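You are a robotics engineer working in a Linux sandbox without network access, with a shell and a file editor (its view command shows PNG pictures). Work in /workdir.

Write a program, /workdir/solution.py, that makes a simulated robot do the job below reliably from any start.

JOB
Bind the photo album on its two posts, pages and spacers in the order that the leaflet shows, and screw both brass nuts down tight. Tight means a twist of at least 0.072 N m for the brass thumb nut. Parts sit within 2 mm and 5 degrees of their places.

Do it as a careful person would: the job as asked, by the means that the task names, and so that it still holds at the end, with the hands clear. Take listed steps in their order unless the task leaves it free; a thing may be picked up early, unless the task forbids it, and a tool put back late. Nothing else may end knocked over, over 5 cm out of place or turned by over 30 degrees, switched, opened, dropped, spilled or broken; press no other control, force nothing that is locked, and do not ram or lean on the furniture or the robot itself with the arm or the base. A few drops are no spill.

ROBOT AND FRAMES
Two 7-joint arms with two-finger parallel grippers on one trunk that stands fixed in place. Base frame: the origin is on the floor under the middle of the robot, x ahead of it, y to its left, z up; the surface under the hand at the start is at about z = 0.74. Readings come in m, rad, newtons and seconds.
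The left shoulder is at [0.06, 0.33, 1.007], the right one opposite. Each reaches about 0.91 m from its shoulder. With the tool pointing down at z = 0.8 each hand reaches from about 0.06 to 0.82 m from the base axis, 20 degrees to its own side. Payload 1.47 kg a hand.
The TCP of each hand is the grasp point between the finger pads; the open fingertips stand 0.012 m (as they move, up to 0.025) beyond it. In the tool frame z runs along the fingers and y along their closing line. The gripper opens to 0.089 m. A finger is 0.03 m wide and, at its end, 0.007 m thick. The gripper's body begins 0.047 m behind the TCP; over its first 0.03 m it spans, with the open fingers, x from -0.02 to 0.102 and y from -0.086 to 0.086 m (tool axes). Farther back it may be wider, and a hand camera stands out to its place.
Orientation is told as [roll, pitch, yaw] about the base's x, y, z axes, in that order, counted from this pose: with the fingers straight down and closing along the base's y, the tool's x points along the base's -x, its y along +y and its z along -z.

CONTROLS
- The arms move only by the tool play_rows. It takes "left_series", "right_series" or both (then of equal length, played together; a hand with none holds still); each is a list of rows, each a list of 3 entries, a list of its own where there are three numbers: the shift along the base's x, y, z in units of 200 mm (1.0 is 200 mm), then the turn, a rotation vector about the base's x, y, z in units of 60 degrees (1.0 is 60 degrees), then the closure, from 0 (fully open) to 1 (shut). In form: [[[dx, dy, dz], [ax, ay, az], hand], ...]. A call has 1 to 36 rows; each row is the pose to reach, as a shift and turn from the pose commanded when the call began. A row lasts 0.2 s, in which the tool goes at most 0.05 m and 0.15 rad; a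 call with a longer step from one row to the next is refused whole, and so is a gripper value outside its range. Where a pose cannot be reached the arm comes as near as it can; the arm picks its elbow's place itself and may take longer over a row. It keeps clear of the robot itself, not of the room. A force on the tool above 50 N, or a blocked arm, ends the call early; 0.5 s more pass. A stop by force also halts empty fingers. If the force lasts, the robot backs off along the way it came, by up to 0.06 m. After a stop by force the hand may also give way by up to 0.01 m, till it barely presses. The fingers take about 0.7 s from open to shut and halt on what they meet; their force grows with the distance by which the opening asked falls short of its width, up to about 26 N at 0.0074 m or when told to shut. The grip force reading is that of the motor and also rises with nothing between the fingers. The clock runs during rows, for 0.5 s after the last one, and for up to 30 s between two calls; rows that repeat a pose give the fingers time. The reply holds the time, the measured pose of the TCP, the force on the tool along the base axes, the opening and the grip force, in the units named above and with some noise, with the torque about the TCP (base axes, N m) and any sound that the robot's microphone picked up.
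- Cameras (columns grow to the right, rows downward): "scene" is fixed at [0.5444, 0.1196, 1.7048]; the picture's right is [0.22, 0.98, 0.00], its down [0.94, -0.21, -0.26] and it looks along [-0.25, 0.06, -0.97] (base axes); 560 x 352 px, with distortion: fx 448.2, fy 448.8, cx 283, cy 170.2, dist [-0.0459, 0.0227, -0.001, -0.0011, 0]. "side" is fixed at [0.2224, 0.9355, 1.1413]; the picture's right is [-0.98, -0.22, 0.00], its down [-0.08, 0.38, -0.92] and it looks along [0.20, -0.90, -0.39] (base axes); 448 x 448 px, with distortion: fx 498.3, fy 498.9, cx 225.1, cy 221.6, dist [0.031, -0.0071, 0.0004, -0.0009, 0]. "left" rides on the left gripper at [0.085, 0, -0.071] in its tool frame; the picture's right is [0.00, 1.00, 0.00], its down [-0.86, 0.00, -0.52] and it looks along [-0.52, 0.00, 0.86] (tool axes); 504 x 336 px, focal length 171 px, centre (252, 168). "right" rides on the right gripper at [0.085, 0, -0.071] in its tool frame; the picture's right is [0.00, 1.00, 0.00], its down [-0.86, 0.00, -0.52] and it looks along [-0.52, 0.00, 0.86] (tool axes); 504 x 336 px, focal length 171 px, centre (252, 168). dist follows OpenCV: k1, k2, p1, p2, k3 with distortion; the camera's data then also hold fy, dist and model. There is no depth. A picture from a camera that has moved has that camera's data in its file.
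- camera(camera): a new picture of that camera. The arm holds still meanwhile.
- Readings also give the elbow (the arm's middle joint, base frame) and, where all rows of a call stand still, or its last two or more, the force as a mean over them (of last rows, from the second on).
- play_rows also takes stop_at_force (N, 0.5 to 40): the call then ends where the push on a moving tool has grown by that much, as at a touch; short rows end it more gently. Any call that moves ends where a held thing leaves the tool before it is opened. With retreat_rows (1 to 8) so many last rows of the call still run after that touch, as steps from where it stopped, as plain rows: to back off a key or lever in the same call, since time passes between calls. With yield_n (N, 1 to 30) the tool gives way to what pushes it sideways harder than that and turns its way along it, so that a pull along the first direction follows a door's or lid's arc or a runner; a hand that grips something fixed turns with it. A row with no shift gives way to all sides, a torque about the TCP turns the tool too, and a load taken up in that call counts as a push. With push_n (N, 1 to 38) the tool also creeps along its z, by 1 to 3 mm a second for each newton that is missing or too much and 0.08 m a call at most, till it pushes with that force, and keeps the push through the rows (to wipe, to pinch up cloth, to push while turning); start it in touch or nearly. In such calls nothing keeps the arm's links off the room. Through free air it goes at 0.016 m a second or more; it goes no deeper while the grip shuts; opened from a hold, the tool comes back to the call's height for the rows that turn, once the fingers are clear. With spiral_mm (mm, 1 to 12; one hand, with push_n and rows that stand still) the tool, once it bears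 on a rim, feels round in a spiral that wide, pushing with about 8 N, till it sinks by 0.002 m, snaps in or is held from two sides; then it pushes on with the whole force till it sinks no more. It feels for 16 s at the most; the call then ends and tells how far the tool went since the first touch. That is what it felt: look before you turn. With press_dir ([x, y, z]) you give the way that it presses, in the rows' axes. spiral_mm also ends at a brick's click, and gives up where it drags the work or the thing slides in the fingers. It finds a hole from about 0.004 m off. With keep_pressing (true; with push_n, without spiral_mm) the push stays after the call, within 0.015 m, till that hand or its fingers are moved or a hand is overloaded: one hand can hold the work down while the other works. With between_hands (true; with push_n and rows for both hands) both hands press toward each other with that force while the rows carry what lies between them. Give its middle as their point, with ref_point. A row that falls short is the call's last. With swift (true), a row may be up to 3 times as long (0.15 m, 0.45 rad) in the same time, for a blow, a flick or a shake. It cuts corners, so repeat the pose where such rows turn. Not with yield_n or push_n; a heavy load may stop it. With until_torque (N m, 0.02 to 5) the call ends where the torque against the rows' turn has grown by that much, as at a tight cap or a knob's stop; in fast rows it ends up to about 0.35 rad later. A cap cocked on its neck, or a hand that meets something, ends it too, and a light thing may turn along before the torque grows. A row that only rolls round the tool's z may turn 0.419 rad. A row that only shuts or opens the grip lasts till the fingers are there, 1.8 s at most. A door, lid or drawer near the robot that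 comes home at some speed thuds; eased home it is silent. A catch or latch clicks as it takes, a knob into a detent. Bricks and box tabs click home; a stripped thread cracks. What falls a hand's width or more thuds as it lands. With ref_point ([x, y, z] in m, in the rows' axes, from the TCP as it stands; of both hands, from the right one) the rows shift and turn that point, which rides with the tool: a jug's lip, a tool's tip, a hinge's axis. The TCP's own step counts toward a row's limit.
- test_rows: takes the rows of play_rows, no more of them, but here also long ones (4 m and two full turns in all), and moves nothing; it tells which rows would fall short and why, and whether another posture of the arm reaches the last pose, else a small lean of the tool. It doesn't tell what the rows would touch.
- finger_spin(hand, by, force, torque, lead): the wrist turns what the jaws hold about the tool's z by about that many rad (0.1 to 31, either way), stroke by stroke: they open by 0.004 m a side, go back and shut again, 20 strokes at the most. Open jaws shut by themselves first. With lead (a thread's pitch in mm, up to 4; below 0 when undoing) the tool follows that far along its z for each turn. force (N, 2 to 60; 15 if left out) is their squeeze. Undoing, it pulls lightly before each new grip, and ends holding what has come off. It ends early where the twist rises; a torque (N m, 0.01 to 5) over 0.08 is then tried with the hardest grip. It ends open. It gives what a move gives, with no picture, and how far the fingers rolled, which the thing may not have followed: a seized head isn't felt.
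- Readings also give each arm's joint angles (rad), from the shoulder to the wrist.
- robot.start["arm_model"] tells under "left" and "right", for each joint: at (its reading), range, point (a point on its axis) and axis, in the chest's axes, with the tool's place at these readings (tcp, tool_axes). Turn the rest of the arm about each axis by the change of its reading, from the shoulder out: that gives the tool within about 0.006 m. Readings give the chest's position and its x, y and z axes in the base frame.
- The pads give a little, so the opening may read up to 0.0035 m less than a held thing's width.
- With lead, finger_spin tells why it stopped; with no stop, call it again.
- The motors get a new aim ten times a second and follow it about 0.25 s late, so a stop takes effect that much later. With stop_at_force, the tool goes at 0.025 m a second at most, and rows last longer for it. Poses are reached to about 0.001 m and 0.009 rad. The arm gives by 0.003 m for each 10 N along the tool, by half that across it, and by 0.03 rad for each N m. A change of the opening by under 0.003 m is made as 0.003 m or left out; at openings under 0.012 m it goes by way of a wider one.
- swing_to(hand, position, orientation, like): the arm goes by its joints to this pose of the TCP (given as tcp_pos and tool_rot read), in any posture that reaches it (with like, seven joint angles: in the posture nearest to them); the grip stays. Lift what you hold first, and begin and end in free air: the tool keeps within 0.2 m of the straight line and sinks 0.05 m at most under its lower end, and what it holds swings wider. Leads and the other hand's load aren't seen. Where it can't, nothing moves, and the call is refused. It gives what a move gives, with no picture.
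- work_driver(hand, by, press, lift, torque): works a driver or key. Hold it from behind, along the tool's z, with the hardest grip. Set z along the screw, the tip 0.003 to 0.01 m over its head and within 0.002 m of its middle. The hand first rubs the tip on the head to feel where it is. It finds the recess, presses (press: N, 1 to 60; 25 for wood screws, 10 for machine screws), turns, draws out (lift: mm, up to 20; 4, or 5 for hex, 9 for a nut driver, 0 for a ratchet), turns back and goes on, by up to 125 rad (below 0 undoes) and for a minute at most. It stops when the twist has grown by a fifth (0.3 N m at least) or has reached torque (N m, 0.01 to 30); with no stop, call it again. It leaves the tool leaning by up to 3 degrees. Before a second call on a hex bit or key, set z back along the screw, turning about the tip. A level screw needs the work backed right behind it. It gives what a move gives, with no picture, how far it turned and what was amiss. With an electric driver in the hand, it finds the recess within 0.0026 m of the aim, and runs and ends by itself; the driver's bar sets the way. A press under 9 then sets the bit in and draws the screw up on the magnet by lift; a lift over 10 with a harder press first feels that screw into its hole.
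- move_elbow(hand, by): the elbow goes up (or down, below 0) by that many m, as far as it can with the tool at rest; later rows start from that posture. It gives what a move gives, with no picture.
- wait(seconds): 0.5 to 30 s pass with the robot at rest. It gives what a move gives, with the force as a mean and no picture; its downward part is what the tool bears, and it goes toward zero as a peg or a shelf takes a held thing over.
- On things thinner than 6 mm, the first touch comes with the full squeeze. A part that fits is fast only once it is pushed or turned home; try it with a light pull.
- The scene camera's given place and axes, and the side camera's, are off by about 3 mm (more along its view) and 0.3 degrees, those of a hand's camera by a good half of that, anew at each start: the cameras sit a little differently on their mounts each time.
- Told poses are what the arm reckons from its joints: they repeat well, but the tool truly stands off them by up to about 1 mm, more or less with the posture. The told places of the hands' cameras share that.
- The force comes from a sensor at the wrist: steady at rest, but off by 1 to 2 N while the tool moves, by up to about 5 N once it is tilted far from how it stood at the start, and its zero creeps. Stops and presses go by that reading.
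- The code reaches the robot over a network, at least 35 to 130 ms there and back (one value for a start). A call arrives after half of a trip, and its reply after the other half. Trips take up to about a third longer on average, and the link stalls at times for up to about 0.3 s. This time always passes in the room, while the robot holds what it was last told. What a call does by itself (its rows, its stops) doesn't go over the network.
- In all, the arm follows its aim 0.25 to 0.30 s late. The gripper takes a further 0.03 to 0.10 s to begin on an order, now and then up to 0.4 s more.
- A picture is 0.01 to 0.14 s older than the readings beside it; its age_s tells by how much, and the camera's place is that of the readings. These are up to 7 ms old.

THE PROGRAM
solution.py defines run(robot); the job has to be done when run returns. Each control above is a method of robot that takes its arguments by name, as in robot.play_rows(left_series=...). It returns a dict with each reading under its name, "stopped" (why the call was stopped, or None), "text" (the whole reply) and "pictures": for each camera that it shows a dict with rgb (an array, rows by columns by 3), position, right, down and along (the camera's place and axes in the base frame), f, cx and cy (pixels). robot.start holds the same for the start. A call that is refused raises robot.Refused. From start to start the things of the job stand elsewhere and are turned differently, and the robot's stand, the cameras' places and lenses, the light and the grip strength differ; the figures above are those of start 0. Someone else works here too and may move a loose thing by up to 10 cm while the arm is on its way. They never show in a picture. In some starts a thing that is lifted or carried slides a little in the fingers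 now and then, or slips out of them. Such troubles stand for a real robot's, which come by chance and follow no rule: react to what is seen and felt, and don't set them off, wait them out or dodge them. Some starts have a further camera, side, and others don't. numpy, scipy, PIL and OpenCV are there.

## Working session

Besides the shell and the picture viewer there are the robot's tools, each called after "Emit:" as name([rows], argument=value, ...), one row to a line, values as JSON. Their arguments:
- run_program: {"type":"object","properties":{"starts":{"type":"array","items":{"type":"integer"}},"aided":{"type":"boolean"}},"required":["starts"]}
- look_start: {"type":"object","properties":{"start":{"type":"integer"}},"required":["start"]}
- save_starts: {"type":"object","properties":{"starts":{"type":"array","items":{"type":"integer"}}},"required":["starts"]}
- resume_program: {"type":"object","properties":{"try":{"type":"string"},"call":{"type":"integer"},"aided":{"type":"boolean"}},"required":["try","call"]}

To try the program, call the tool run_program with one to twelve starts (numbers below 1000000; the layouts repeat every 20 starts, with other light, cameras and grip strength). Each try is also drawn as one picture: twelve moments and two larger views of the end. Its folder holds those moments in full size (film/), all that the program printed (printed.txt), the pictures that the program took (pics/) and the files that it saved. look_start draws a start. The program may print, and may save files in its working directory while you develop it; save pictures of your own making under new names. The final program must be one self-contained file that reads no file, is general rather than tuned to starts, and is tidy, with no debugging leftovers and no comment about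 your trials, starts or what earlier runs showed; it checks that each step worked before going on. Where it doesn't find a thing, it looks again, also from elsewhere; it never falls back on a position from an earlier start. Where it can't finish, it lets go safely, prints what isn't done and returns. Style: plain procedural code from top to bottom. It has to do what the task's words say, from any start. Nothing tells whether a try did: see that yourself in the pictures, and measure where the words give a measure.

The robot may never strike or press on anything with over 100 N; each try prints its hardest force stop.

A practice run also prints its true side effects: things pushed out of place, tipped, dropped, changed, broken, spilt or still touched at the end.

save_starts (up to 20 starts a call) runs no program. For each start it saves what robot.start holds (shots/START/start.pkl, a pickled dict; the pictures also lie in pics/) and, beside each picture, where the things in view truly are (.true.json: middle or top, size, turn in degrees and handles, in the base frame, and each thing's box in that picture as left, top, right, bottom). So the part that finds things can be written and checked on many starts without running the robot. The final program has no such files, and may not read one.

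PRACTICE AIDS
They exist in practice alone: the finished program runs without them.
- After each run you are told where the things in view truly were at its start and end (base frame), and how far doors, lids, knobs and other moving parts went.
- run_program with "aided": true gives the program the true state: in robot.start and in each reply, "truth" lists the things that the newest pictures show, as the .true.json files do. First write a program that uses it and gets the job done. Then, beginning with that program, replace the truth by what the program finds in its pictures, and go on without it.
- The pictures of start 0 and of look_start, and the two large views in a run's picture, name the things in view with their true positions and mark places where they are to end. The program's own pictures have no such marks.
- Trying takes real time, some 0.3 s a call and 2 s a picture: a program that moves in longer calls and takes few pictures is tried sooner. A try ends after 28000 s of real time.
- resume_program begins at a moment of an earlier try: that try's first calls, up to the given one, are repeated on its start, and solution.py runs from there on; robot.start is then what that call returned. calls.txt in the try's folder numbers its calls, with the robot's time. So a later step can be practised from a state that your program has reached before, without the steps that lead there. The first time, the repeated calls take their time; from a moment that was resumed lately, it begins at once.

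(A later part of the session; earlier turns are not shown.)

View /workdir/tmp/a.png

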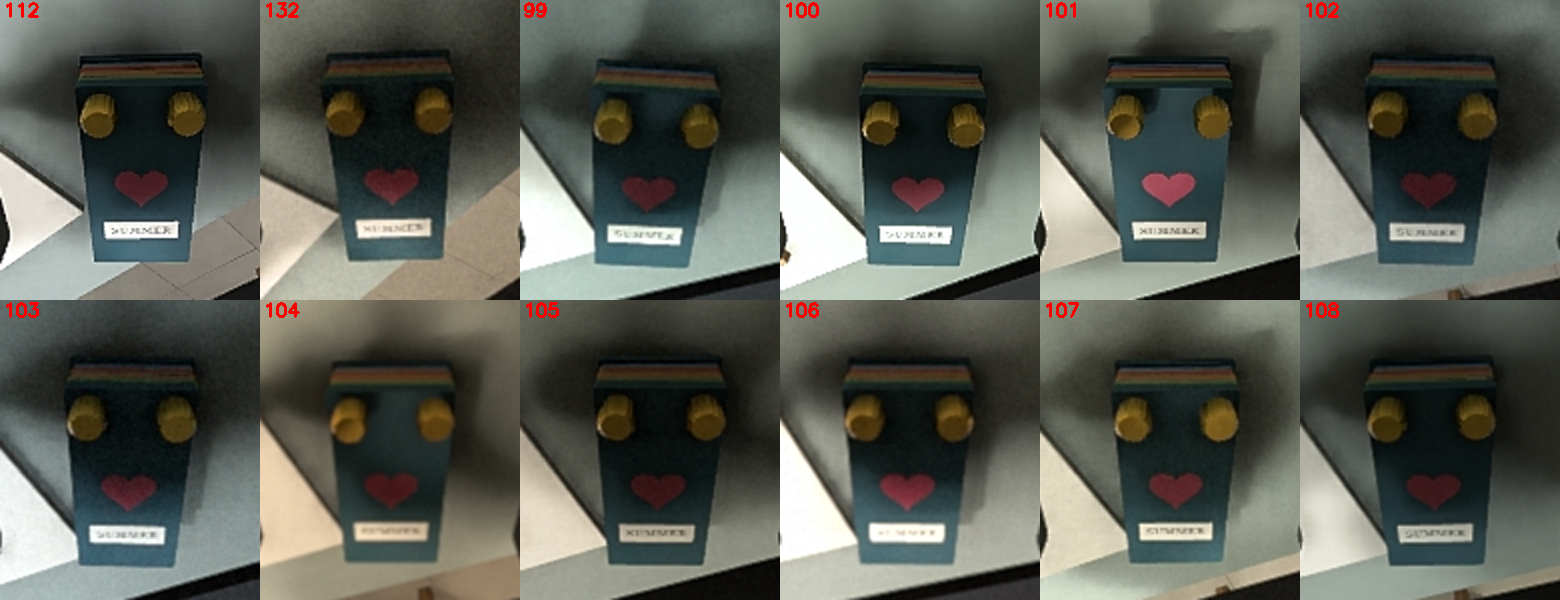

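Emit:
run_program(starts=[109,110,111,113,114,115,116,117,118,5020,77002,412345])

```text
start 109: the program ran to its end; ended at 1155 s after 597 calls; force stops 0; side effects: none; picture: runs/048_start109/film.png
truly, at the start (base frame, m): album back middle [0.48, 0.055, 0.76], turned 80.0 degrees; lake page middle [0.503, 0.23, 0.759], turned -90.0 degrees; spacer strip middle [0.53, -0.075, 0.757], turned -90.0 degrees; poppies page middle [0.367, 0.34, 0.759], turned -90.0 degrees; spacer strip middle [0.475, -0.075, 0.757], turned -90.0 degrees; sunset page middle [0.503, 0.34, 0.759], turned -90.0 degrees; spacer strip middle [0.42, -0.075, 0.757], turned -90.0 degrees; daisies page middle [0.367, 0.23, 0.759], turned -90.0 degrees; album cover middle [0.485, -0.19, 0.756], turned -90.0 degrees; brass thumb nut middle [0.328, -0.095, 0.754], turned 142.0 degrees; brass thumb nut middle [0.379, -0.282, 0.746], turned -167.0 degrees; cardboard base middle [0.447, -0.348, 0.745], turned 93.0 degrees; photo album leaflet middle [0.72, 0.016, 0.873], turned -89.0 degrees; album cover board middle [0.44, -0.135, 0.748], turned -90.0 degrees; album page board middle [0.44, 0.285, 0.748], turned -90.0 degrees
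truly, at the end (base frame, m): album back middle [0.361, 0.103, 0.76], turned -116.0 degrees; lake page middle [0.356, 0.105, 0.749], turned -115.0 degrees; spacer strip middle [0.403, 0.082, 0.75], turned -116.0 degrees; poppies page middle [0.356, 0.105, 0.754], turned -117.0 degrees; spacer strip middle [0.403, 0.083, 0.761], turned -117.0 degrees; sunset page middle [0.356, 0.106, 0.76], turned -117.0 degrees; spacer strip middle [0.403, 0.083, 0.755], turned -117.0 degrees; daisies page middle [0.356, 0.106, 0.765], turned -117.0 degrees; album cover middle [0.361, 0.104, 0.768], turned -117.0 degrees; brass thumb nut middle [0.411, 0.098, 0.778], turned 87.0 degrees; brass thumb nut middle [0.395, 0.066, 0.778], turned 31.0 degrees; cardboard base middle [0.447, -0.348, 0.745], turned 93.0 degrees; album cover board middle [0.44, -0.135, 0.748], turned -90.0 degrees; album page board middle [0.44, 0.286, 0.748], turned -90.0 degrees
The orange: stopped in row 5 (left hand): the held thing left the tool; the commanded pose is now the measured one.
The orange: the fingers came down on something.
The orange: the fingers missed what they were to take.
A nut: stopped in row 6 (right hand): the held thing left the tool; the commanded pose is now the measured one.
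The album is bound and both nuts are tight.

start 110: the program ran to its end; ended at 1234 s after 609 calls; force stops 0; side effects: none; picture: runs/048_start110/film.png
truly, at the start (base frame, m): album back middle [0.379, 0.067, 0.76], turned -118.0 degrees; lake page middle [0.529, 0.237, 0.759], turned -87.0 degrees; spacer strip middle [0.53, -0.075, 0.757], turned -90.0 degrees; poppies page middle [0.388, 0.34, 0.759], turned -87.0 degrees; spacer strip middle [0.475, -0.075, 0.757], turned -90.0 degrees; sunset page middle [0.524, 0.347, 0.759], turned -87.0 degrees; spacer strip middle [0.42, -0.075, 0.757], turned -90.0 degrees; daisies page middle [0.393, 0.23, 0.759], turned -87.0 degrees; album cover middle [0.485, -0.19, 0.756], turned -90.0 degrees; brass thumb nut middle [0.305, -0.252, 0.754], turned -122.0 degrees; brass thumb nut middle [0.563, 0.001, 0.747], turned 7.0 degrees; cardboard base middle [0.461, -0.343, 0.745], turned 90.0 degrees; album cover board middle [0.44, -0.135, 0.748], turned -90.0 degrees; album page board middle [0.463, 0.289, 0.748], turned -87.0 degrees; photo album leaflet middle [0.745, 0.147, 0.873], turned -97.0 degrees
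truly, at the end (base frame, m): album back middle [0.395, 0.103, 0.76], turned -115.0 degrees; lake page middle [0.39, 0.104, 0.749], turned -115.0 degrees; spacer strip middle [0.437, 0.083, 0.755], turned -115.0 degrees; poppies page middle [0.39, 0.105, 0.754], turned -115.0 degrees; spacer strip middle [0.438, 0.083, 0.75], turned -115.0 degrees; sunset page middle [0.39, 0.105, 0.76], turned -115.0 degrees; spacer strip middle [0.437, 0.084, 0.761], turned -115.0 degrees; daisies page middle [0.39, 0.105, 0.765], turned -115.0 degrees; album cover middle [0.395, 0.103, 0.768], turned -115.0 degrees; brass thumb nut middle [0.43, 0.067, 0.778], turned 53.0 degrees; brass thumb nut middle [0.445, 0.099, 0.778], turned -135.0 degrees; cardboard base middle [0.461, -0.343, 0.745], turned 90.0 degrees; album cover board middle [0.44, -0.135, 0.748], turned -90.0 degrees; album page board middle [0.463, 0.289, 0.748], turned -87.0 degrees
The cover: stopped in row 7 (right hand): the held thing left the tool; the commanded pose is now the measured one.
A nut: the nut did not go over the post.
The album is bound and both nuts are tight.

start 111: the program ran to its end; ended at 951 s after 432 calls; force stops 0; side effects: none; picture: runs/048_start111/film.png
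truly, at the start (base frame, m): album back middle [0.548, 0.169, 0.76], turned 151.0 degrees; lake page middle [0.553, 0.33, 0.759], turned -90.0 degrees; spacer strip middle [0.58, 0.025, 0.757], turned -90.0 degrees; poppies page middle [0.417, 0.44, 0.759], turned -90.0 degrees; spacer strip middle [0.525, 0.025, 0.757], turned -90.0 degrees; sunset page middle [0.553, 0.44, 0.759], turned -90.0 degrees; spacer strip middle [0.47, 0.025, 0.757], turned -90.0 degrees; daisies page middle [0.417, 0.33, 0.759], turned -90.0 degrees; album cover middle [0.535, -0.09, 0.756], turned -90.0 degrees; brass thumb nut middle [0.43, -0.126, 0.754], turned 15.0 degrees; brass thumb nut middle [0.352, 0.098, 0.746], turned 16.0 degrees; album cover board middle [0.49, -0.035, 0.748], turned -90.0 degrees; album page board middle [0.49, 0.385, 0.748], turned -90.0 degrees; cardboard base middle [0.475, -0.245, 0.745], turned 94.0 degrees; photo album leaflet middle [0.815, 0.174, 0.873], turned -107.0 degrees
truly, at the end (base frame, m): album back middle [0.414, 0.202, 0.76], turned -116.0 degrees; lake page middle [0.409, 0.204, 0.749], turned -115.0 degrees; spacer strip middle [0.456, 0.181, 0.75], turned -115.0 degrees; poppies page middle [0.409, 0.205, 0.754], turned -116.0 degrees; spacer strip middle [0.456, 0.182, 0.761], turned -116.0 degrees; sunset page middle [0.409, 0.204, 0.76], turned -116.0 degrees; spacer strip middle [0.456, 0.182, 0.755], turned -116.0 degrees; daisies page middle [0.409, 0.205, 0.765], turned -116.0 degrees; album cover middle [0.414, 0.203, 0.768], turned -116.0 degrees; brass thumb nut middle [0.464, 0.197, 0.778], turned -41.0 degrees; brass thumb nut middle [0.448, 0.165, 0.778], turned 21.0 degrees; cardboard base middle [0.475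, -0.245, 0.745], turned 94.0 degrees; album page board middle [0.49, 0.385, 0.748], turned -90.0 degrees; album cover board middle [0.493, -0.037, 0.748], turned -90.0 degrees
The orange: stopped in row 5 (left hand): the held thing left the tool; the commanded pose is now the measured one.
The album is bound and both nuts are tight.

start 113: the program ran to its end; ended at 908 s after 423 calls; force stops 0; side effects: none; picture: runs/048_start113/film.png
truly, at the start (base frame, m): album back middle [0.413, 0.068, 0.76], turned -91.0 degrees; lake page middle [0.553, 0.23, 0.759], turned -90.0 degrees; spacer strip middle [0.58, -0.075, 0.757], turned -90.0 degrees; poppies page middle [0.417, 0.34, 0.759], turned -90.0 degrees; spacer strip middle [0.525, -0.075, 0.757], turned -90.0 degrees; sunset page middle [0.553, 0.34, 0.759], turned -90.0 degrees; spacer strip middle [0.47, -0.075, 0.757], turned -90.0 degrees; daisies page middle [0.417, 0.23, 0.759], turned -90.0 degrees; album cover middle [0.535, -0.19, 0.756], turned -90.0 degrees; brass thumb nut middle [0.353, -0.032, 0.754], turned -152.0 degrees; brass thumb nut middle [0.36, -0.166, 0.754], turned -66.0 degrees; album page board middle [0.49, 0.285, 0.748], turned -90.0 degrees; album cover board middle [0.49, -0.135, 0.748], turned -90.0 degrees; photo album leaflet middle [0.777, 0.153, 0.873], turned -85.0 degrees; cardboard base middle [0.491, -0.344, 0.745], turned 85.0 degrees
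truly, at the end (base frame, m): album back middle [0.412, 0.104, 0.76], turned -117.0 degrees; lake page middle [0.407, 0.105, 0.749], turned -116.0 degrees; spacer strip middle [0.454, 0.083, 0.755], turned -116.0 degrees; poppies page middle [0.407, 0.106, 0.754], turned -116.0 degrees; spacer strip middle [0.453, 0.082, 0.761], turned -117.0 degrees; sunset page middle [0.407, 0.106, 0.76], turned -117.0 degrees; spacer strip middle [0.454, 0.083, 0.75], turned -117.0 degrees; daisies page middle [0.407, 0.105, 0.765], turned -116.0 degrees; album cover middle [0.411, 0.104, 0.768], turned -116.0 degrees; brass thumb nut middle [0.445, 0.066, 0.778], turned 154.0 degrees; brass thumb nut middle [0.462, 0.098, 0.778], turned -121.0 degrees; cardboard base middle [0.491, -0.344, 0.745], turned 85.0 degrees; album cover board middle [0.49, -0.135, 0.748], turned -90.0 degrees; album page board middle [0.49, 0.286, 0.748], turned -90.0 degrees
The album is bound and both nuts are tight.

start 114: the program ran to its end; ended at 1055 s after 523 calls; force stops 0; side effects: none; picture: runs/048_start114/film.png
truly, at the start (base frame, m): album back middle [0.423, 0.038, 0.76], turned 114.0 degrees; lake page middle [0.503, 0.18, 0.759], turned -90.0 degrees; spacer strip middle [0.53, -0.125, 0.757], turned -90.0 degrees; poppies page middle [0.367, 0.29, 0.759], turned -90.0 degrees; spacer strip middle [0.475, -0.125, 0.757], turned -90.0 degrees; sunset page middle [0.503, 0.29, 0.759], turned -90.0 degrees; spacer strip middle [0.42, -0.125, 0.757], turned -90.0 degrees; daisies page middle [0.367, 0.18, 0.759], turned -90.0 degrees; album cover middle [0.485, -0.24, 0.756], turned -90.0 degrees; brass thumb nut middle [0.29, -0.208, 0.746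], turned -121.0 degrees; brass thumb nut middle [0.293, -0.297, 0.746], turned 26.0 degrees; photo album leaflet middle [0.767, 0.027, 0.873], turned -106.0 degrees; album page board middle [0.44, 0.235, 0.748], turned -90.0 degrees; cardboard base middle [0.454, -0.4, 0.745], turned 89.0 degrees; album cover board middle [0.44, -0.185, 0.748], turned -90.0 degrees
truly, at the end (base frame, m): album back middle [0.361, 0.053, 0.76], turned -113.0 degrees; lake page middle [0.356, 0.055, 0.749], turned -113.0 degrees; spacer strip middle [0.405, 0.035, 0.755], turned -113.0 degrees; poppies page middle [0.357, 0.056, 0.754], turned -113.0 degrees; spacer strip middle [0.404, 0.035, 0.75], turned -113.0 degrees; sunset page middle [0.357, 0.056, 0.76], turned -113.0 degrees; spacer strip middle [0.404, 0.035, 0.761], turned -113.0 degrees; daisies page middle [0.356, 0.056, 0.765], turned -114.0 degrees; album cover middle [0.361, 0.054, 0.768], turned -114.0 degrees; brass thumb nut middle [0.411, 0.051, 0.778], turned -168.0 degrees; brass thumb nut middle [0.397, 0.018, 0.778], turned -36.0 degrees; cardboard base middle [0.454, -0.4, 0.745], turned 89.0 degrees; album cover board middle [0.44, -0.185, 0.748], turned -90.0 degrees; album page board middle [0.44, 0.235, 0.748], turned -90.0 degrees
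The red: stopped in row 4 (left hand): the held thing left the tool; the commanded pose is now the measured one.
The album is bound and both nuts are tight.

start 115: the program ran to its end; ended at 882 s after 395 calls; force stops 0; side effects: none; picture: runs/048_start115/film.png
truly, at the start (base frame, m): album back middle [0.367, 0.122, 0.76], turned 105.0 degrees; lake page middle [0.503, 0.28, 0.759], turned -90.0 degrees; spacer strip middle [0.53, -0.025, 0.757], turned -90.0 degrees; poppies page middle [0.367, 0.39, 0.759], turned -90.0 degrees; spacer strip middle [0.475, -0.025, 0.757], turned -90.0 degrees; sunset page middle [0.503, 0.39, 0.759], turned -90.0 degrees; spacer strip middle [0.42, -0.025, 0.757], turned -90.0 degrees; daisies page middle [0.367, 0.28, 0.759], turned -90.0 degrees; album cover middle [0.485, -0.14, 0.756], turned -90.0 degrees; brass thumb nut middle [0.461, -0.192, 0.754], turned 126.0 degrees; brass thumb nut middle [0.326, -0.029, 0.754], turned -95.0 degrees; cardboard base middle [0.457, -0.292, 0.745], turned 96.0 degrees; album cover board middle [0.44, -0.085, 0.748], turned -90.0 degrees; album page board middle [0.44, 0.335, 0.748], turned -90.0 degrees; photo album leaflet middle [0.778, 0.158, 0.873], turned -89.0 degrees
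truly, at the end (base frame, m): album back middle [0.358, 0.153, 0.76], turned -116.0 degrees; lake page middle [0.353, 0.155, 0.749], turned -116.0 degrees; spacer strip middle [0.4, 0.132, 0.755], turned -116.0 degrees; poppies page middle [0.353, 0.155, 0.754], turned -116.0 degrees; spacer strip middle [0.4, 0.132, 0.75], turned -116.0 degrees; sunset page middle [0.353, 0.155, 0.76], turned -116.0 degrees; spacer strip middle [0.4, 0.132, 0.761], turned -116.0 degrees; daisies page middle [0.353, 0.155, 0.765], turned -116.0 degrees; album cover middle [0.358, 0.153, 0.768], turned -116.0 degrees; brass thumb nut middle [0.392, 0.116, 0.778], turned 69.0 degrees; brass thumb nut middle [0.408, 0.148, 0.778], turned -150.0 degrees; cardboard base middle [0.457, -0.292, 0.745], turned 96.0 degrees; album page board middle [0.44, 0.335, 0.748], turned -90.0 degrees; album cover board middle [0.44, -0.085, 0.748], turned -90.0 degrees
The album is bound and both nuts are tight.

start 116: the program ran to its end; ended at 994 s after 481 calls; force stops 0; side effects: none; picture: runs/048_start116/film.png
truly, at the start (base frame, m): album back middle [0.475, 0.123, 0.76], turned -98.0 degrees; lake page middle [0.553, 0.28, 0.759], turned -90.0 degrees; spacer strip middle [0.58, -0.025, 0.757], turned -90.0 degrees; poppies page middle [0.417, 0.39, 0.759], turned -90.0 degrees; spacer strip middle [0.525, -0.025, 0.757], turned -90.0 degrees; sunset page middle [0.553, 0.39, 0.759], turned -90.0 degrees; spacer strip middle [0.47, -0.025, 0.757], turned -90.0 degrees; daisies page middle [0.417, 0.28, 0.759], turned -90.0 degrees; album cover middle [0.535, -0.14, 0.756], turned -90.0 degrees; brass thumb nut middle [0.327, -0.137, 0.746], turned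 146.0 degrees; brass thumb nut middle [0.405, -0.168, 0.754], turned 60.0 degrees; album cover board middle [0.49, -0.085, 0.748], turned -90.0 degrees; cardboard base middle [0.515, -0.296, 0.745], turned 83.0 degrees; album page board middle [0.49, 0.335, 0.748], turned -90.0 degrees; photo album leaflet middle [0.776, 0.051, 0.873], turned -86.0 degrees
truly, at the end (base frame, m): album back middle [0.413, 0.155, 0.76], turned -112.0 degrees; lake page middle [0.408, 0.157, 0.749], turned -112.0 degrees; spacer strip middle [0.456, 0.137, 0.755], turned -111.0 degrees; poppies page middle [0.408, 0.156, 0.754], turned -111.0 degrees; spacer strip middle [0.456, 0.138, 0.761], turned -112.0 degrees; sunset page middle [0.408, 0.157, 0.76], turned -112.0 degrees; spacer strip middle [0.457, 0.138, 0.75], turned -112.0 degrees; daisies page middle [0.408, 0.157, 0.765], turned -112.0 degrees; album cover middle [0.413, 0.155, 0.768], turned -112.0 degrees; brass thumb nut middle [0.449, 0.121, 0.778], turned -171.0 degrees; brass thumb nut middle [0.463, 0.154, 0.778], turned 17.0 degrees; cardboard base middle [0.515, -0.296, 0.745], turned 83.0 degrees; album page board middle [0.49, 0.335, 0.748], turned -90.0 degrees; album cover board middle [0.49, -0.085, 0.748], turned -90.0 degrees
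The album is bound and both nuts are tight.

start 117: the program ran to its end; ended at 920 s after 419 calls; force stops 0; side effects: none; picture: runs/048_start117/film.png
truly, at the start (base frame, m): album back middle [0.341, 0.025, 0.76], turned 18.0 degrees; lake page middle [0.453, 0.18, 0.759], turned -90.0 degrees; spacer strip middle [0.48, -0.125, 0.757], turned -90.0 degrees; poppies page middle [0.317, 0.29, 0.759], turned -90.0 degrees; spacer strip middle [0.425, -0.125, 0.757], turned -90.0 degrees; sunset page middle [0.453, 0.29, 0.759], turned -90.0 degrees; spacer strip middle [0.37, -0.125, 0.757], turned -90.0 degrees; daisies page middle [0.317, 0.18, 0.759], turned -90.0 degrees; album cover middle [0.435, -0.24, 0.756], turned -90.0 degrees; brass thumb nut middle [0.426, -0.175, 0.754], turned -164.0 degrees; brass thumb nut middle [0.42, -0.32, 0.746], turned 138.0 degrees; cardboard base middle [0.439, -0.394, 0.745], turned 90.0 degrees; photo album leaflet middle [0.716, -0.039, 0.873], turned -90.0 degrees; album page board middle [0.39, 0.235, 0.748], turned -90.0 degrees; album cover board middle [0.39, -0.185, 0.748], turned -90.0 degrees
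truly, at the end (base frame, m): album back middle [0.31, 0.055, 0.76], turned -113.0 degrees; lake page middle [0.305, 0.057, 0.749], turned -114.0 degrees; spacer strip middle [0.353, 0.036, 0.761], turned -113.0 degrees; poppies page middle [0.305, 0.056, 0.754], turned -113.0 degrees; spacer strip middle [0.353, 0.037, 0.755], turned -113.0 degrees; sunset page middle [0.305, 0.057, 0.76], turned -113.0 degrees; spacer strip middle [0.353, 0.036, 0.75], turned -113.0 degrees; daisies page middle [0.305, 0.057, 0.765], turned -113.0 degrees; album cover middle [0.31, 0.055, 0.768], turned -113.0 degrees; brass thumb nut middle [0.346, 0.02, 0.778], turned 144.0 degrees; brass thumb nut middle [0.36, 0.053, 0.778], turned 177.0 degrees; cardboard base middle [0.439, -0.394, 0.745], turned 90.0 degrees; album cover board middle [0.39, -0.185, 0.748], turned -90.0 degrees; album page board middle [0.39, 0.235, 0.748], turned -90.0 degrees; photo album leaflet middle [0.716, -0.039, 0.873], turned -90.0 degrees
The album is bound and both nuts are tight.

start 118: the program ran to its end; ended at 1031 s after 498 calls; force stops 0; side effects: none; picture: runs/048_start118/film.png
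truly, at the start (base frame, m): album back middle [0.418, 0.17, 0.76], turned 56.0 degrees; lake page middle [0.553, 0.33, 0.759], turned -90.0 degrees; spacer strip middle [0.591, 0.018, 0.757], turned -92.0 degrees; poppies page middle [0.417, 0.44, 0.759], turned -90.0 degrees; spacer strip middle [0.536, 0.02, 0.757], turned -92.0 degrees; sunset page middle [0.553, 0.44, 0.759], turned -90.0 degrees; spacer strip middle [0.481, 0.021, 0.757], turned -92.0 degrees; daisies page middle [0.417, 0.33, 0.759], turned -90.0 degrees; album cover middle [0.542, -0.096, 0.756], turned -92.0 degrees; brass thumb nut middle [0.438, 0.043, 0.754], turned -11.0 degrees; brass thumb nut middle [0.363, 0.086, 0.754], turned 27.0 degrees; album page board middle [0.49, 0.385, 0.748], turned -90.0 degrees; cardboard base middle [0.478, -0.246, 0.745], turned 88.0 degrees; album cover board middle [0.499, -0.039, 0.748], turned -92.0 degrees; photo album leaflet middle [0.806, 0.206, 0.873], turned -82.0 degrees
truly, at the end (base frame, m): album back middle [0.409, 0.201, 0.76], turned -119.0 degrees; lake page middle [0.405, 0.203, 0.749], turned -118.0 degrees; spacer strip middle [0.45, 0.179, 0.75], turned -118.0 degrees; poppies page middle [0.404, 0.203, 0.754], turned -117.0 degrees; spacer strip middle [0.45, 0.178, 0.755], turned -118.0 degrees; sunset page middle [0.404, 0.202, 0.76], turned -118.0 degrees; spacer strip middle [0.45, 0.178, 0.761], turned -118.0 degrees; daisies page middle [0.405, 0.204, 0.765], turned -119.0 degrees; album cover middle [0.409, 0.201, 0.768], turned -119.0 degrees; brass thumb nut middle [0.459, 0.194, 0.778], turned -67.0 degrees; brass thumb nut middle [0.442, 0.163, 0.778], turned -29.0 degrees; cardboard base middle [0.478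, -0.246, 0.745], turned 88.0 degrees; album page board middle [0.49, 0.386, 0.748], turned -90.0 degrees; album cover board middle [0.499, -0.039, 0.748], turned -92.0 degrees
The spacer: stopped in row 9 (left hand): the held thing left the tool; the commanded pose is now the measured one.
The green: stopped in row 5 (left hand): the held thing left the tool; the commanded pose is now the measured one.
The green: it has slid in the fingers.
Trying another way, as stopped in row 11 (left hand): the held thing left the tool; the commanded pose is now the measured one.
The album is bound and both nuts are tight.

start 5020: the program ran to its end; ended at 1560 s after 1114 calls; force stops 0; side effects: none; picture: runs/048_start5020/film.png
truly, at the start (base frame, m): album back middle [0.398, 0.178, 0.76], turned 65.0 degrees; lake page middle [0.453, 0.33, 0.759], turned -90.0 degrees; spacer strip middle [0.48, 0.025, 0.757], turned -90.0 degrees; poppies page middle [0.317, 0.44, 0.759], turned -90.0 degrees; spacer strip middle [0.425, 0.025, 0.757], turned -90.0 degrees; sunset page middle [0.453, 0.44, 0.759], turned -90.0 degrees; spacer strip middle [0.37, 0.025, 0.757], turned -90.0 degrees; daisies page middle [0.317, 0.33, 0.759], turned -90.0 degrees; album cover middle [0.435, -0.09, 0.756], turned -90.0 degrees; brass thumb nut middle [0.304, -0.053, 0.754], turned -146.0 degrees; brass thumb nut middle [0.484, 0.099, 0.746], turned -150.0 degrees; album cover board middle [0.39, -0.035, 0.748], turned -90.0 degrees; album page board middle [0.39, 0.385, 0.748], turned -90.0 degrees; cardboard base middle [0.411, -0.249, 0.745], turned 81.0 degrees; photo album leaflet middle [0.675, 0.189, 0.873], turned -97.0 degrees
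truly, at the end (base frame, m): album back middle [0.312, 0.205, 0.76], turned -111.0 degrees; lake page middle [0.307, 0.206, 0.749], turned -111.0 degrees; spacer strip middle [0.356, 0.188, 0.75], turned -111.0 degrees; poppies page middle [0.307, 0.207, 0.754], turned -110.0 degrees; spacer strip middle [0.356, 0.189, 0.755], turned -110.0 degrees; sunset page middle [0.421, 0.371, 0.751], turned -90.0 degrees; spacer strip middle [0.37, 0.025, 0.757], turned -90.0 degrees; daisies page middle [0.322, 0.316, 0.759], turned -79.0 degrees; album cover middle [0.435, -0.09, 0.756], turned -90.0 degrees; brass thumb nut middle [0.304, -0.053, 0.754], turned -146.0 degrees; brass thumb nut middle [0.484, 0.099, 0.746], turned -150.0 degrees; cardboard base middle [0.411, -0.249, 0.745], turned 81.0 degrees; album page board middle [0.391, 0.381, 0.748], turned -90.0 degrees; album cover board middle [0.39, -0.035, 0.748], turned -90.0 degrees; photo album leaflet middle [0.675, 0.189, 0.873], turned -97.0 degrees
 the held thing left the tool; the commanded pose is now the measured one.
The red: the fingers came down on something.
The orange: stopped in row 5 (left hand): the held thing left the tool; the commanded pose is now the measured one.
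The orange: the fingers came down on something.
The orange: the fingers missed what they were to take.
The orange: the fingers missed what they were to take.
The orange: the fingers missed what they were to take.
The orange: the fingers missed what they were to take.
The orange: the fingers missed what they were to take.
The orange: the fingers came down on something.
The orange: the fingers missed what they were to take.
The orange: the fingers missed what they were to take.
The orange: the fingers missed what they were to take.
The orange: the fingers missed what they were to take.
The orange: the fingers missed what they were to take.
The orange: the fingers came down on something.
The orange: the fingers missed what they were to take.
The orange: the fingers missed what they were to take.
The orange: the fingers missed what they were to take.
The orange: the fingers missed what they were to take.
The orange: the fingers missed what they were to take.
The orange: the fingers came down on something.
The orange: the fingers missed what they were to take.
The orange: the fingers missed what they were to take.
The orange: the fingers missed what they were to take.
The orange: the fingers missed what they were to take.
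The orange: the fingers missed what they were to take.
The orange: the fingers came down on something.
The orange: the fingers missed what they were to take.
The orange: the fingers missed what they were to take.
The orange: the fingers missed what they were to take.
The orange: the fingers missed what they were to take.
The orange: the fingers missed what they were to take.
The orange: the fingers came down on something.
The orange: the fingers missed what they were to take.
The orange: the fingers missed what they were to take.
The orange: the fingers missed what they were to take.
The orange: the fingers missed what they were to take.
The orange: the fingers missed what they were to take.
The orange: the fingers came down on something.
Could not thread on the orange page: it could not be threaded on the posts.
Not done: thread on the orange page; thread on the spacer; thread on the green page; thread on the cover; screw on the first nut; screw on the second nut; tighten the first nut; tighten the second nut.

start 77002: the program ran to its end; ended at 1024 s after 452 calls; force stops 0; side effects: none; picture: runs/048_start77002/film.png
truly, at the start (base frame, m): album back middle [0.516, 0.128, 0.76], turned 28.0 degrees; lake page middle [0.553, 0.28, 0.759], turned -90.0 degrees; spacer strip middle [0.58, -0.025, 0.757], turned -90.0 degrees; poppies page middle [0.417, 0.39, 0.759], turned -90.0 degrees; spacer strip middle [0.525, -0.025, 0.757], turned -90.0 degrees; sunset page middle [0.553, 0.39, 0.759], turned -90.0 degrees; spacer strip middle [0.47, -0.025, 0.757], turned -90.0 degrees; daisies page middle [0.417, 0.28, 0.759], turned -90.0 degrees; album cover middle [0.535, -0.14, 0.756], turned -90.0 degrees; brass thumb nut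 middle [0.621, 0.036, 0.754], turned -89.0 degrees; brass thumb nut middle [0.328, -0.087, 0.746], turned 35.0 degrees; album page board middle [0.49, 0.335, 0.748], turned -90.0 degrees; photo album leaflet middle [0.817, 0.067, 0.873], turned -106.0 degrees; cardboard base middle [0.457, -0.292, 0.745], turned 95.0 degrees; album cover board middle [0.49, -0.085, 0.748], turned -90.0 degrees
truly, at the end (base frame, m): album back middle [0.406, 0.155, 0.76], turned -112.0 degrees; lake page middle [0.401, 0.156, 0.749], turned -113.0 degrees; spacer strip middle [0.449, 0.137, 0.75], turned -112.0 degrees; poppies page middle [0.401, 0.156, 0.754], turned -112.0 degrees; spacer strip middle [0.449, 0.136, 0.755], turned -112.0 degrees; sunset page middle [0.401, 0.157, 0.76], turned -112.0 degrees; spacer strip middle [0.449, 0.137, 0.761], turned -112.0 degrees; daisies page middle [0.401, 0.156, 0.765], turned -112.0 degrees; album cover middle [0.406, 0.155, 0.768], turned -112.0 degrees; brass thumb nut middle [0.456, 0.153, 0.778], turned -1.0 degrees; brass thumb nut middle [0.442, 0.12, 0.778], turned -43.0 degrees; cardboard base middle [0.457, -0.292, 0.745], turned 95.0 degrees; album page board middle [0.49, 0.336, 0.748], turned -90.0 degrees; album cover board middle [0.49, -0.085, 0.748], turned -90.0 degrees
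The album is bound and both nuts are tight.

start 412345: the program ran to its end; ended at 956 s after 432 calls; force stops 0; side effects: none; picture: runs/048_start412345/film.png
truly, at the start (base frame, m): album back middle [0.45, 0.171, 0.76], turned 42.0 degrees; lake page middle [0.503, 0.33, 0.759], turned -90.0 degrees; spacer strip middle [0.535, 0.023, 0.757], turned -89.0 degrees; poppies page middle [0.367, 0.44, 0.759], turned -90.0 degrees; spacer strip middle [0.48, 0.022, 0.757], turned -89.0 degrees; sunset page middle [0.503, 0.44, 0.759], turned -90.0 degrees; spacer strip middle [0.425, 0.021, 0.757], turned -89.0 degrees; daisies page middle [0.367, 0.33, 0.759], turned -90.0 degrees; album cover middle [0.491, -0.093, 0.756], turned -89.0 degrees; brass thumb nut middle [0.314, 0.024, 0.754], turned -80.0 degrees; brass thumb nut middle [0.361, -0.16, 0.754], turned -138.0 degrees; album page board middle [0.44, 0.385, 0.748], turned -90.0 degrees; cardboard base middle [0.488, -0.25, 0.745], turned 89.0 degrees; album cover board middle [0.446, -0.039, 0.748], turned -89.0 degrees; photo album leaflet middle [0.757, 0.08, 0.873], turned -105.0 degrees
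truly, at the end (base frame, m): album back middle [0.355, 0.205, 0.76], turned -113.0 degrees; lake page middle [0.35, 0.206, 0.749], turned -112.0 degrees; spacer strip middle [0.398, 0.186, 0.755], turned -112.0 degrees; poppies page middle [0.35, 0.207, 0.754], turned -112.0 degrees; spacer strip middle [0.398, 0.187, 0.761], turned -113.0 degrees; sunset page middle [0.35, 0.206, 0.76], turned -113.0 degrees; spacer strip middle [0.398, 0.186, 0.75], turned -112.0 degrees; daisies page middle [0.35, 0.208, 0.765], turned -113.0 degrees; album cover middle [0.355, 0.205, 0.768], turned -113.0 degrees; brass thumb nut middle [0.391, 0.17, 0.778], turned -57.0 degrees; brass thumb nut middle [0.405, 0.203, 0.778], turned 158.0 degrees; cardboard base middle [0.488, -0.25, 0.745], turned 89.0 degrees; album page board middle [0.44, 0.385, 0.748], turned -90.0 degrees; album cover board middle [0.446, -0.039, 0.748], turned -89.0 degrees
The album is bound and both nuts are tight.
```

```bash
cd /workdir; cmp solution.py dev/final_v4.py && echo same; ls runs/048_start5020; cat runs/048_start5020/printed.txt; ls runs/048_start5020/pics | wc -l; wc -l runs/048_start5020/calls.txt
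```

```text
same
calls.txt
film
film.png
pics
printed.txt
solution.py
The album: stopped in row 11 (left hand): the held thing left the tool; the commanded pose is now the measured one.
The red: stopped in row 4 (left hand): the held thing left the tool; the commanded pose is now the measured one.
The red: the fingers came down on something.
The orange: stopped in row 5 (left hand): the held thing left the tool; the commanded pose is now the measured one.
The orange: the fingers came down on something.
The orange: the fingers missed what they were to take.
The orange: the fingers missed what they were to take.
The orange: the fingers missed what they were to take.
The orange: the fingers missed what they were to take.
The orange: the fingers missed what they were to take.
The orange: the fingers came down on something.
The orange: the fingers missed what they were to take.
The orange: the fingers missed what they were to take.
The orange: the fingers missed what they were to take.
The orange: the fingers missed what they were to take.
The orange: the fingers missed what they were to take.
The orange: the fingers came down on something.
The orange: the fingers missed what they were to take.
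The orange: the fingers missed what they were to take.
The orange: the fingers missed what they were to take.
The orange: the fingers missed what they were to take.
The orange: the fingers missed what they were to take.
The orange: the fingers came down on something.
The orange: the fingers missed what they were to take.
The orange: the fingers missed what they were to take.
The orange: the fingers missed what they were to take.
The orange: the fingers missed what they were to take.
The orange: the fingers missed what they were to take.
The orange: the fingers came down on something.
The orange: the fingers missed what they were to take.
The orange: the fingers missed what they were to take.
The orange: the fingers missed what they were to take.
The orange: the fingers missed what they were to take.
The orange: the fingers missed what they were to take.
The orange: the fingers came down on something.
The orange: the fingers missed what they were to take.
The orange: the fingers missed what they were to take.
The orange: the fingers missed what they were to take.
The orange: the fingers missed what they were to take.
The orange: the fingers missed what they were to take.
The orange: the fingers came down on something.
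Could not thread on the orange page: it could not be threaded on the posts.
Not done: thread on the orange page; thread on the spacer; thread on the green page; thread on the cover; screw on the first nut; screw on the second nut; tighten the first nut; tighten the second nut.
392
1114 runs/048_start5020/calls.txt
```

```bash
cd /workdir; cat src/a_head.py src/b_arm.py
```

```text
"""Bind the photo album: thread pages, spacers and cover on the two posts, then screw both nuts down."""
import cv2
import numpy as np
from scipy.ndimage import gaussian_filter1d
from scipy.spatial.transform import Rotation

MM = 0.001
PI = np.pi
HANDS = ("left", "right")
SIDE = {"left": 1, "right": -1}
UP = np.array([0.0, 0.0, 1.0])

# Heights in the base frame (m).
TABLE = 0.740
BOARD = TABLE + 8 * MM
RIBS = TABLE + 15.8 * MM
TRAVEL = TABLE + 0.085
CARRY = TABLE + 0.093
SWING = TABLE + 0.135

# Sizes (mm). A flat part's frame lies midway between its holes or posts, on the plate's underside,
# with x towards the spine and z up.
PAGES = ("blue", "red", "orange", "green")
ORDER = ("blue", "spacer", "red", "spacer", "orange", "spacer", "green", "cover")
TAB = {"blue": 21, "red": 7, "orange": -7, "green": -21}
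PLATE = {
    "page": dict(x=(-105, 11), half=28, thick=2.4, under=0, grip=-12),
    "spacer": dict(x=(-11, 11), half=28, thick=3, under=0, grip=0),
    "cover": dict(x=(-105, 11), half=28, thick=4, under=3, grip=-12),
    "back": dict(x=(-107, 13), half=30, thick=5.6, under=0, grip=0),
}
STRIP_END = -23
POST_Y, POST_RADIUS, POST_SHOULDER, POST_TOP, HOLE_RADIUS = 18, 2.35, 32, 40, 3
NUT_RADIUS, NUT_TOP_RADIUS, NUT_HEIGHT, NUT_MIDDLE = 7.4, 6.5, 13, 6.7
THREAD_PITCH, THREAD_LENGTH = 0.8, 4.8
BOARD_HALF = (140, 125)
FULL_GAP = 88.9
CARRY_CLEAR = 75
GRIPPER = [(x, y, -47) for x in (-20, 105) for y in (-86, 86)]

# The tool's lean, and its yaw, at which a nut that is let go tips over by a quarter turn.
NUT_TIP, NUT_TIP_YAW = np.radians(72), np.radians(120)

# Hue, its tolerance (degrees) and the range of saturation, after white balance.
COLOURS = {
    "teal": (185, 13, 0.20, 0.70),
    "blue": (208, 12, 0.25, 0.70),
    "red": (7, 13, 0.40, 0.90),
    "orange": (32, 13, 0.48, 0.90),
    "green": (101, 20, 0.27, 0.60),
    "tan": (37, 10, 0.25, 0.50),
    "pink": (348, 16, 0.30, 0.80),
    "brass": (44, 12, 0.54, 1.10),
    "plain": (0, 999, -1.0, 0.21),
}

# Shifts (m) of the places from which the hands look over the table, one for each round of a search.
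SURVEYS = ((0, 0, 0), (-0.1, -0.06, -0.03), (0.04, 0.07, -0.03), (-0.12, 0.02, -0.07), (-0.03, -0.1, -0.08))

# Sideways offsets (mm) at which a hole is tried on a post, in turn.
PROBES = ((0, 0), (-0.8, 0), (0.8, 0), (0, 0), (0, 0.8), (0, -0.8), (-0.8, 0.8), (0.8, -0.8), (-1.6, 0), (1.6, 0),
          (-0.8, -0.8), (0.8, 0.8))

# Twists (N m) at which a nut is tightened, in turn, till one is reached.
TWISTS = (0.125, 0.11, 0.1, 0.09, 0.085, 0.085)

# What the program knows: the robot, its last readings, the commanded poses and the things seen.
state = {}


class Failed(Exception):
    """A step that could not be done."""


# ---------------------------------------------------------------- geometry

def wrap(angle):
    return (angle + PI) % (2 * PI) - PI


def rotation(vector):
    return Rotation.from_rotvec(vector).as_matrix()


def frame(position, axes=np.eye(3)):
    pose = np.eye(4)
    pose[:3, :3], pose[:3, 3] = axes, position
    return pose


def flat(position, yaw):
    return frame(position, rotation(yaw * UP))


def turned_over(pose):
    return pose @ np.diag([1.0, -1.0, -1.0, 1.0])


def blend(a, b, share):
    turn = Rotation.from_matrix(b[:3, :3] @ a[:3, :3].T).as_rotvec()
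    return frame(a[:3, 3] + share * (b[:3, 3] - a[:3, 3]), rotation(share * turn) @ a[:3, :3])


def place_of(pose, millimetres):
    """Points given in mm in a thing's frame, in m in the base frame."""
    return np.asarray(millimetres, float) * MM @ pose[:3, :3].T + pose[:3, 3]


def yaw_of(pose):
    return np.arctan2(-pose[0, 1], pose[1, 1])


def apart(a, b):
    """Horizontal distance between two places."""
    return np.hypot(a[0] - b[0], a[1] - b[1])


def covers(pose, xs, half, points):
    """Which points lie over a rectangle (mm) in a pose's frame."""
    local = place_of(np.linalg.inv(pose), points / MM) / MM
    return (xs[0] < local[..., 0]) & (local[..., 0] < xs[1]) & (np.abs(local[..., 1]) < half)


def kind_of(part):
    return "page" if part in PAGES else part


def colour_of(part):
    return {"spacer": "tan", "cover": "teal", "back": "teal"}.get(part, part)


# ---------------------------------------------------------------- arms

def tool(position, yaw, tilt=0.0):
    """A tool pose: fingers down, turned by yaw, and leaning by tilt so that its camera rises."""
    return frame(position, Rotation.from_euler("yz", [tilt, yaw]).as_matrix() @ np.diag([-1.0, 1.0, -1.0]))


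def finger_length(gap):
    """How far (mm) the fingertips stand beyond the TCP at an opening (mm)."""
    return np.sqrt(55 ** 2 - (gap / 2 - 9) ** 2) - 29.8


def command(control, **arguments):
    """Call one of the robot's controls and keep its readings."""
    try:
        reply = getattr(state["robot"], control)(**arguments)
    except state["robot"].Refused as refusal:
        raise Failed(str(refusal))
    state["now"] = {**state["now"], **reply}
    return reply


def attempt(step, *arguments):
    """What a step returns, or None if it fails."""
    try:
        return step(*arguments)
    except Failed as trouble:
        print("Trying another way, as %s." % trouble)
        return None


def measured(hand):
    now = state["now"]
    axes = Rotation.from_euler("xyz", now[hand + "_tool_rot"]).as_matrix() @ np.diag([-1.0, 1.0, -1.0])
    return frame(now[hand + "_tcp_pos"], axes)


def opening(hand):
    return state["now"][hand + "_width"] / MM


def shoulder(hand):
    return np.array(state["model"][hand]["point"][0]) + state["now"]["chest position"]


def reach(hand, position):
    return apart(shoulder(hand), position)


def bearing(hand, position):
    """The angle by which the arm has to swing inward to point at a place."""
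    offset = position - shoulder(hand)
    return -SIDE[hand] * np.arctan2(offset[1], offset[0])


def wrist_angle(hand, pose):
    """The last joint's angle at a pose, with the elbow straight above the arm."""
    return wrap(bearing(hand, pose[:3, 3]) - PI + SIDE[hand] * yaw_of(pose))


def forward(hand, joints):
    """The tool's pose, and each joint's point and axis."""
    model = state["model"][hand]
    link, points, axes = frame(state["now"]["chest position"]), [], []
    for point, axis, angle in zip(np.array(model["point"]), np.array(model["axis"]), joints - model["at"]):
        axis = axis / np.linalg.norm(axis)
        points.append(place_of(link, point / MM))
        axes.append(link[:3, :3] @ axis)
        turn = rotation(axis * angle)
        link = link @ frame(point - turn @ point, turn)
    return link @ frame(model["tcp"], np.array(model["tool_axes"]).T), np.array(points), np.array(axes)


def solve_joints(hand, pose, twist):
    """Joint angles that reach a pose with the upper arm at a given twist; None if there are none."""
    joints = np.array([bearing(hand, pose[:3, 3]) - twist, 0.3, twist, 1.8, 0, 1.0, wrist_angle(hand, pose)])
    free = [0, 1, 3, 4, 5, 6]
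    for _ in range(60):
        at, points, axes = forward(hand, joints)
        turn = Rotation.from_matrix(pose[:3, :3] @ at[:3, :3].T).as_rotvec()
        error = np.r_[pose[:3, 3] - at[:3, 3], 0.3 * turn]
        if np.linalg.norm(error) < 0.3 * MM:
            return np.r_[joints[:6], wrap(joints[6])]
        jacobian = np.vstack([np.cross(axes, at[:3, 3] - points).T, 0.3 * axes.T])[:, free]
        step = jacobian.T @ np.linalg.solve(jacobian @ jacobian.T + 1e-4 * np.eye(6), error)
        joints[free] += step / max(1, np.abs(step).max() / 0.4)
    return None


def posture(hand, pose):
    """Joint angles for a pose with the elbow up and no farther out than the shoulder, as a wall may stand beside it."""
    for twist in np.arange(0, 1.3, 0.2):
        joints = solve_joints(hand, pose, twist)
        if joints is None or SIDE[hand] * (forward(hand, joints)[1][3] - shoulder(hand))[1] < 2 * MM:
            break
    return joints


def margin(hand, pose):
    """How far (rad) the arm is from its joints' ends and from being stretched straight at a pose."""
    joints = posture(hand, pose)
    if joints is None:
        return -1.0
    low, high = np.array(state["model"][hand]["range"]).T
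    return min((joints - low).min(), (high - joints).min(), joints[3] - 0.6)


def play(hand, poses, **options):
    """Play rows through the given tool poses. Tells whether they ended at a touch that was asked for.

    Rows count from the commanded pose, which is not told, so it is tracked and drawn towards the readings.
    """
    start, closure = state["aim"][hand], float(np.clip(1 - state["gap"][hand] / FULL_GAP, 0, 1))
    rows = [[((pose[:3, 3] - start[:3, 3]) / 0.2).tolist(),
             (Rotation.from_matrix(pose[:3, :3] @ start[:3, :3].T).as_rotvec() / (PI / 3)).tolist(), closure]
            for pose in poses]
    stopped = command("play_rows", **{hand + "_series": rows}, **options)["stopped"]
    way, at = poses[-1][:3, 3] - start[:3, 3], measured(hand)
    if stopped and "row's line" in stopped and np.linalg.norm(way) > 0.1 * MM:
        share = (at[:3, 3] - start[:3, 3]) @ way / (way @ way)
        state["aim"][hand] = frame(start[:3, 3] + share * way, start[:3, :3])
        return True
    if stopped or np.linalg.norm(at[:3, 3] - poses[-1][:3, 3]) > 8 * MM:
        state["aim"][hand] = at
        raise Failed(stopped or "the %s arm fell short" % hand)
    state["aim"][hand] = blend(poses[-1], at, 0.35 * (np.linalg.norm(way) > 2 * MM))
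    return False


def move(hand, goal, step=30, **options):
    """Move straight to a pose by step mm a row, turning the way that the wrist's range allows."""
    start = state["aim"][hand]
    shift = goal[:3, 3] - start[:3, 3]
    wrist = state["now"][hand + "_joint angles"][6] + bearing(hand, goal[:3, 3]) - bearing(hand, start[:3, 3])
    spin = wrap(yaw_of(goal) - yaw_of(start))
    if abs(wrist + SIDE[hand] * spin) > PI and abs(spin) > 0.3:
        spin -= 2 * PI * np.sign(spin)
    bend = Rotation.from_matrix(rotation(-spin * UP) @ goal[:3, :3] @ start[:3, :3].T).as_rotvec()
    count = int(max(np.linalg.norm(shift) / (step * MM), np.hypot(spin, np.linalg.norm(bend)) / 0.14)) + 1
    poses = [frame(start[:3, 3] + share * shift, rotation(share * spin * UP) @ rotation(share * bend) @ start[:3, :3])
             for share in np.arange(1, count + 1) / count]
    batch = 20 if abs(spin) > 2.8 else 32
    return any(play(hand, poses[first:first + batch] + [goal] * (first + batch >= count), **options)
               for first in range(0, count, batch))


def at_height(pose, z):
    return frame([pose[0, 3], pose[1, 3], z], pose[:3, :3])


def rise(hand, z=TRAVEL, step=20):
    if state["aim"][hand][2, 3] < z - MM:
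        move(hand, at_height(state["aim"][hand], z), step=step)


def lower(hand, z, step, force=3.0):
    """Go straight down, gently. Tells whether something was touched."""
    return move(hand, at_height(state["aim"][hand], z), step=step, stop_at_force=force)


def set_gap(hand, gap):
    """Open or shut the fingers to a gap (mm) and return the opening reached."""
    state["gap"][hand] = gap
    play(hand, [state["aim"][hand]] * 3)
    return opening(hand)


def swing(hand, pose):
    """Rise, and go through free air to a high pose by the joints, which also sets the elbow right."""
    joints = posture(hand, pose)
    if joints is None:
        raise Failed("a pose is out of the %s arm's reach" % hand)
    rise(hand, SWING)
    angles = Rotation.from_matrix(pose[:3, :3] @ np.diag([-1.0, 1.0, -1.0])).as_euler("xyz")
    try:
        stopped = command("swing_to", hand=hand, position=pose[:3, 3].tolist(), orientation=angles.tolist(),
                          like=joints.tolist())["stopped"]
    except Failed:
        move(hand, pose)
        return
    state["aim"][hand] = measured(hand) if stopped else pose
    if stopped:
        raise Failed(stopped)


def park(hand):
    """Take a hand up and out of the other one's way."""
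    goal = tool([0.40, 0.50 if hand == "left" else -0.30, TABLE + 0.17], PI)
    if np.linalg.norm(goal - state["aim"][hand]) > 0.01:
        swing(hand, goal)


def make_room(hand, position):
    other = HANDS[1 - HANDS.index(hand)]
    if apart(state["aim"][other][:3, 3], position) < 0.38:
        park(other)


def travel(hand, goal):
    """Take an empty hand over everything on the table to a pose, and open it."""
    make_room(hand, goal[:3, 3])
    rise(hand)
    state["gap"][hand] = FULL_GAP
    if apart(state["aim"][hand][:3, 3], goal[:3, 3]) > 0.12:
        swing(hand, at_height(goal, SWING))
    move(hand, at_height(goal, max(goal[2, 3], TRAVEL)))
    if goal[2, 3] < TRAVEL - 2 * MM:
        move(hand, goal)


def carry(hand, goal, height, step=25):
    """Take a held thing up to a height of the tool, across, and down to a pose."""
    rise(hand, height, step=10)
    make_room(hand, goal[:3, 3])
    move(hand, at_height(goal, max(height, goal[2, 3])), step=step)
    if goal[2, 3] < height - MM:
        move(hand, goal, step=10)


def grasp(hand, goal, width, slack=10, floor=False, spare=3):
    """Come down with the fingers slack mm wider than a thing, and shut them on it at the goal pose.

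    Fingertips that are to end on a floor feel for it, and bear on it lightly so as not to ride up over a thin edge.
    They may be held up spare mm too high.
    """
    growth = (finger_length(width) - finger_length(width + slack)) * MM
    state["gap"][hand] = width + slack
    move(hand, at_height(goal, state["aim"][hand][2, 3]))
    move(hand, at_height(goal, goal[2, 3] + (9 + spare) * MM), step=15)
    if lower(hand, goal[2, 3] - (growth + 4 * MM) * floor, 2) or floor:
        z = measured(hand)[2, 3] + growth
        if z > goal[2, 3] + spare * MM:
            raise Failed("the fingers came down on something")
        move(hand, at_height(goal, z - 1.2 * MM))
    set_gap(hand, width + 3)
    if abs(set_gap(hand, width - 8) - width + 1) > 3:
        raise Failed("the fingers missed what they were to take")


def let_go(hand, slack=10):
    set_gap(hand, min(opening(hand) + slack, FULL_GAP))
    rise(hand, max(TRAVEL, state["aim"][hand][2, 3] + 0.02), step=12)


def is_holding(hand):
    return opening(hand) > state["gap"][hand] + 4


def nearer_hand(*positions):
    """The hand for which some places lie best: not stretched out, and not folded up."""
    return min(HANDS, key=lambda hand: max(abs(reach(hand, position) - 0.42) for position in positions))
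```

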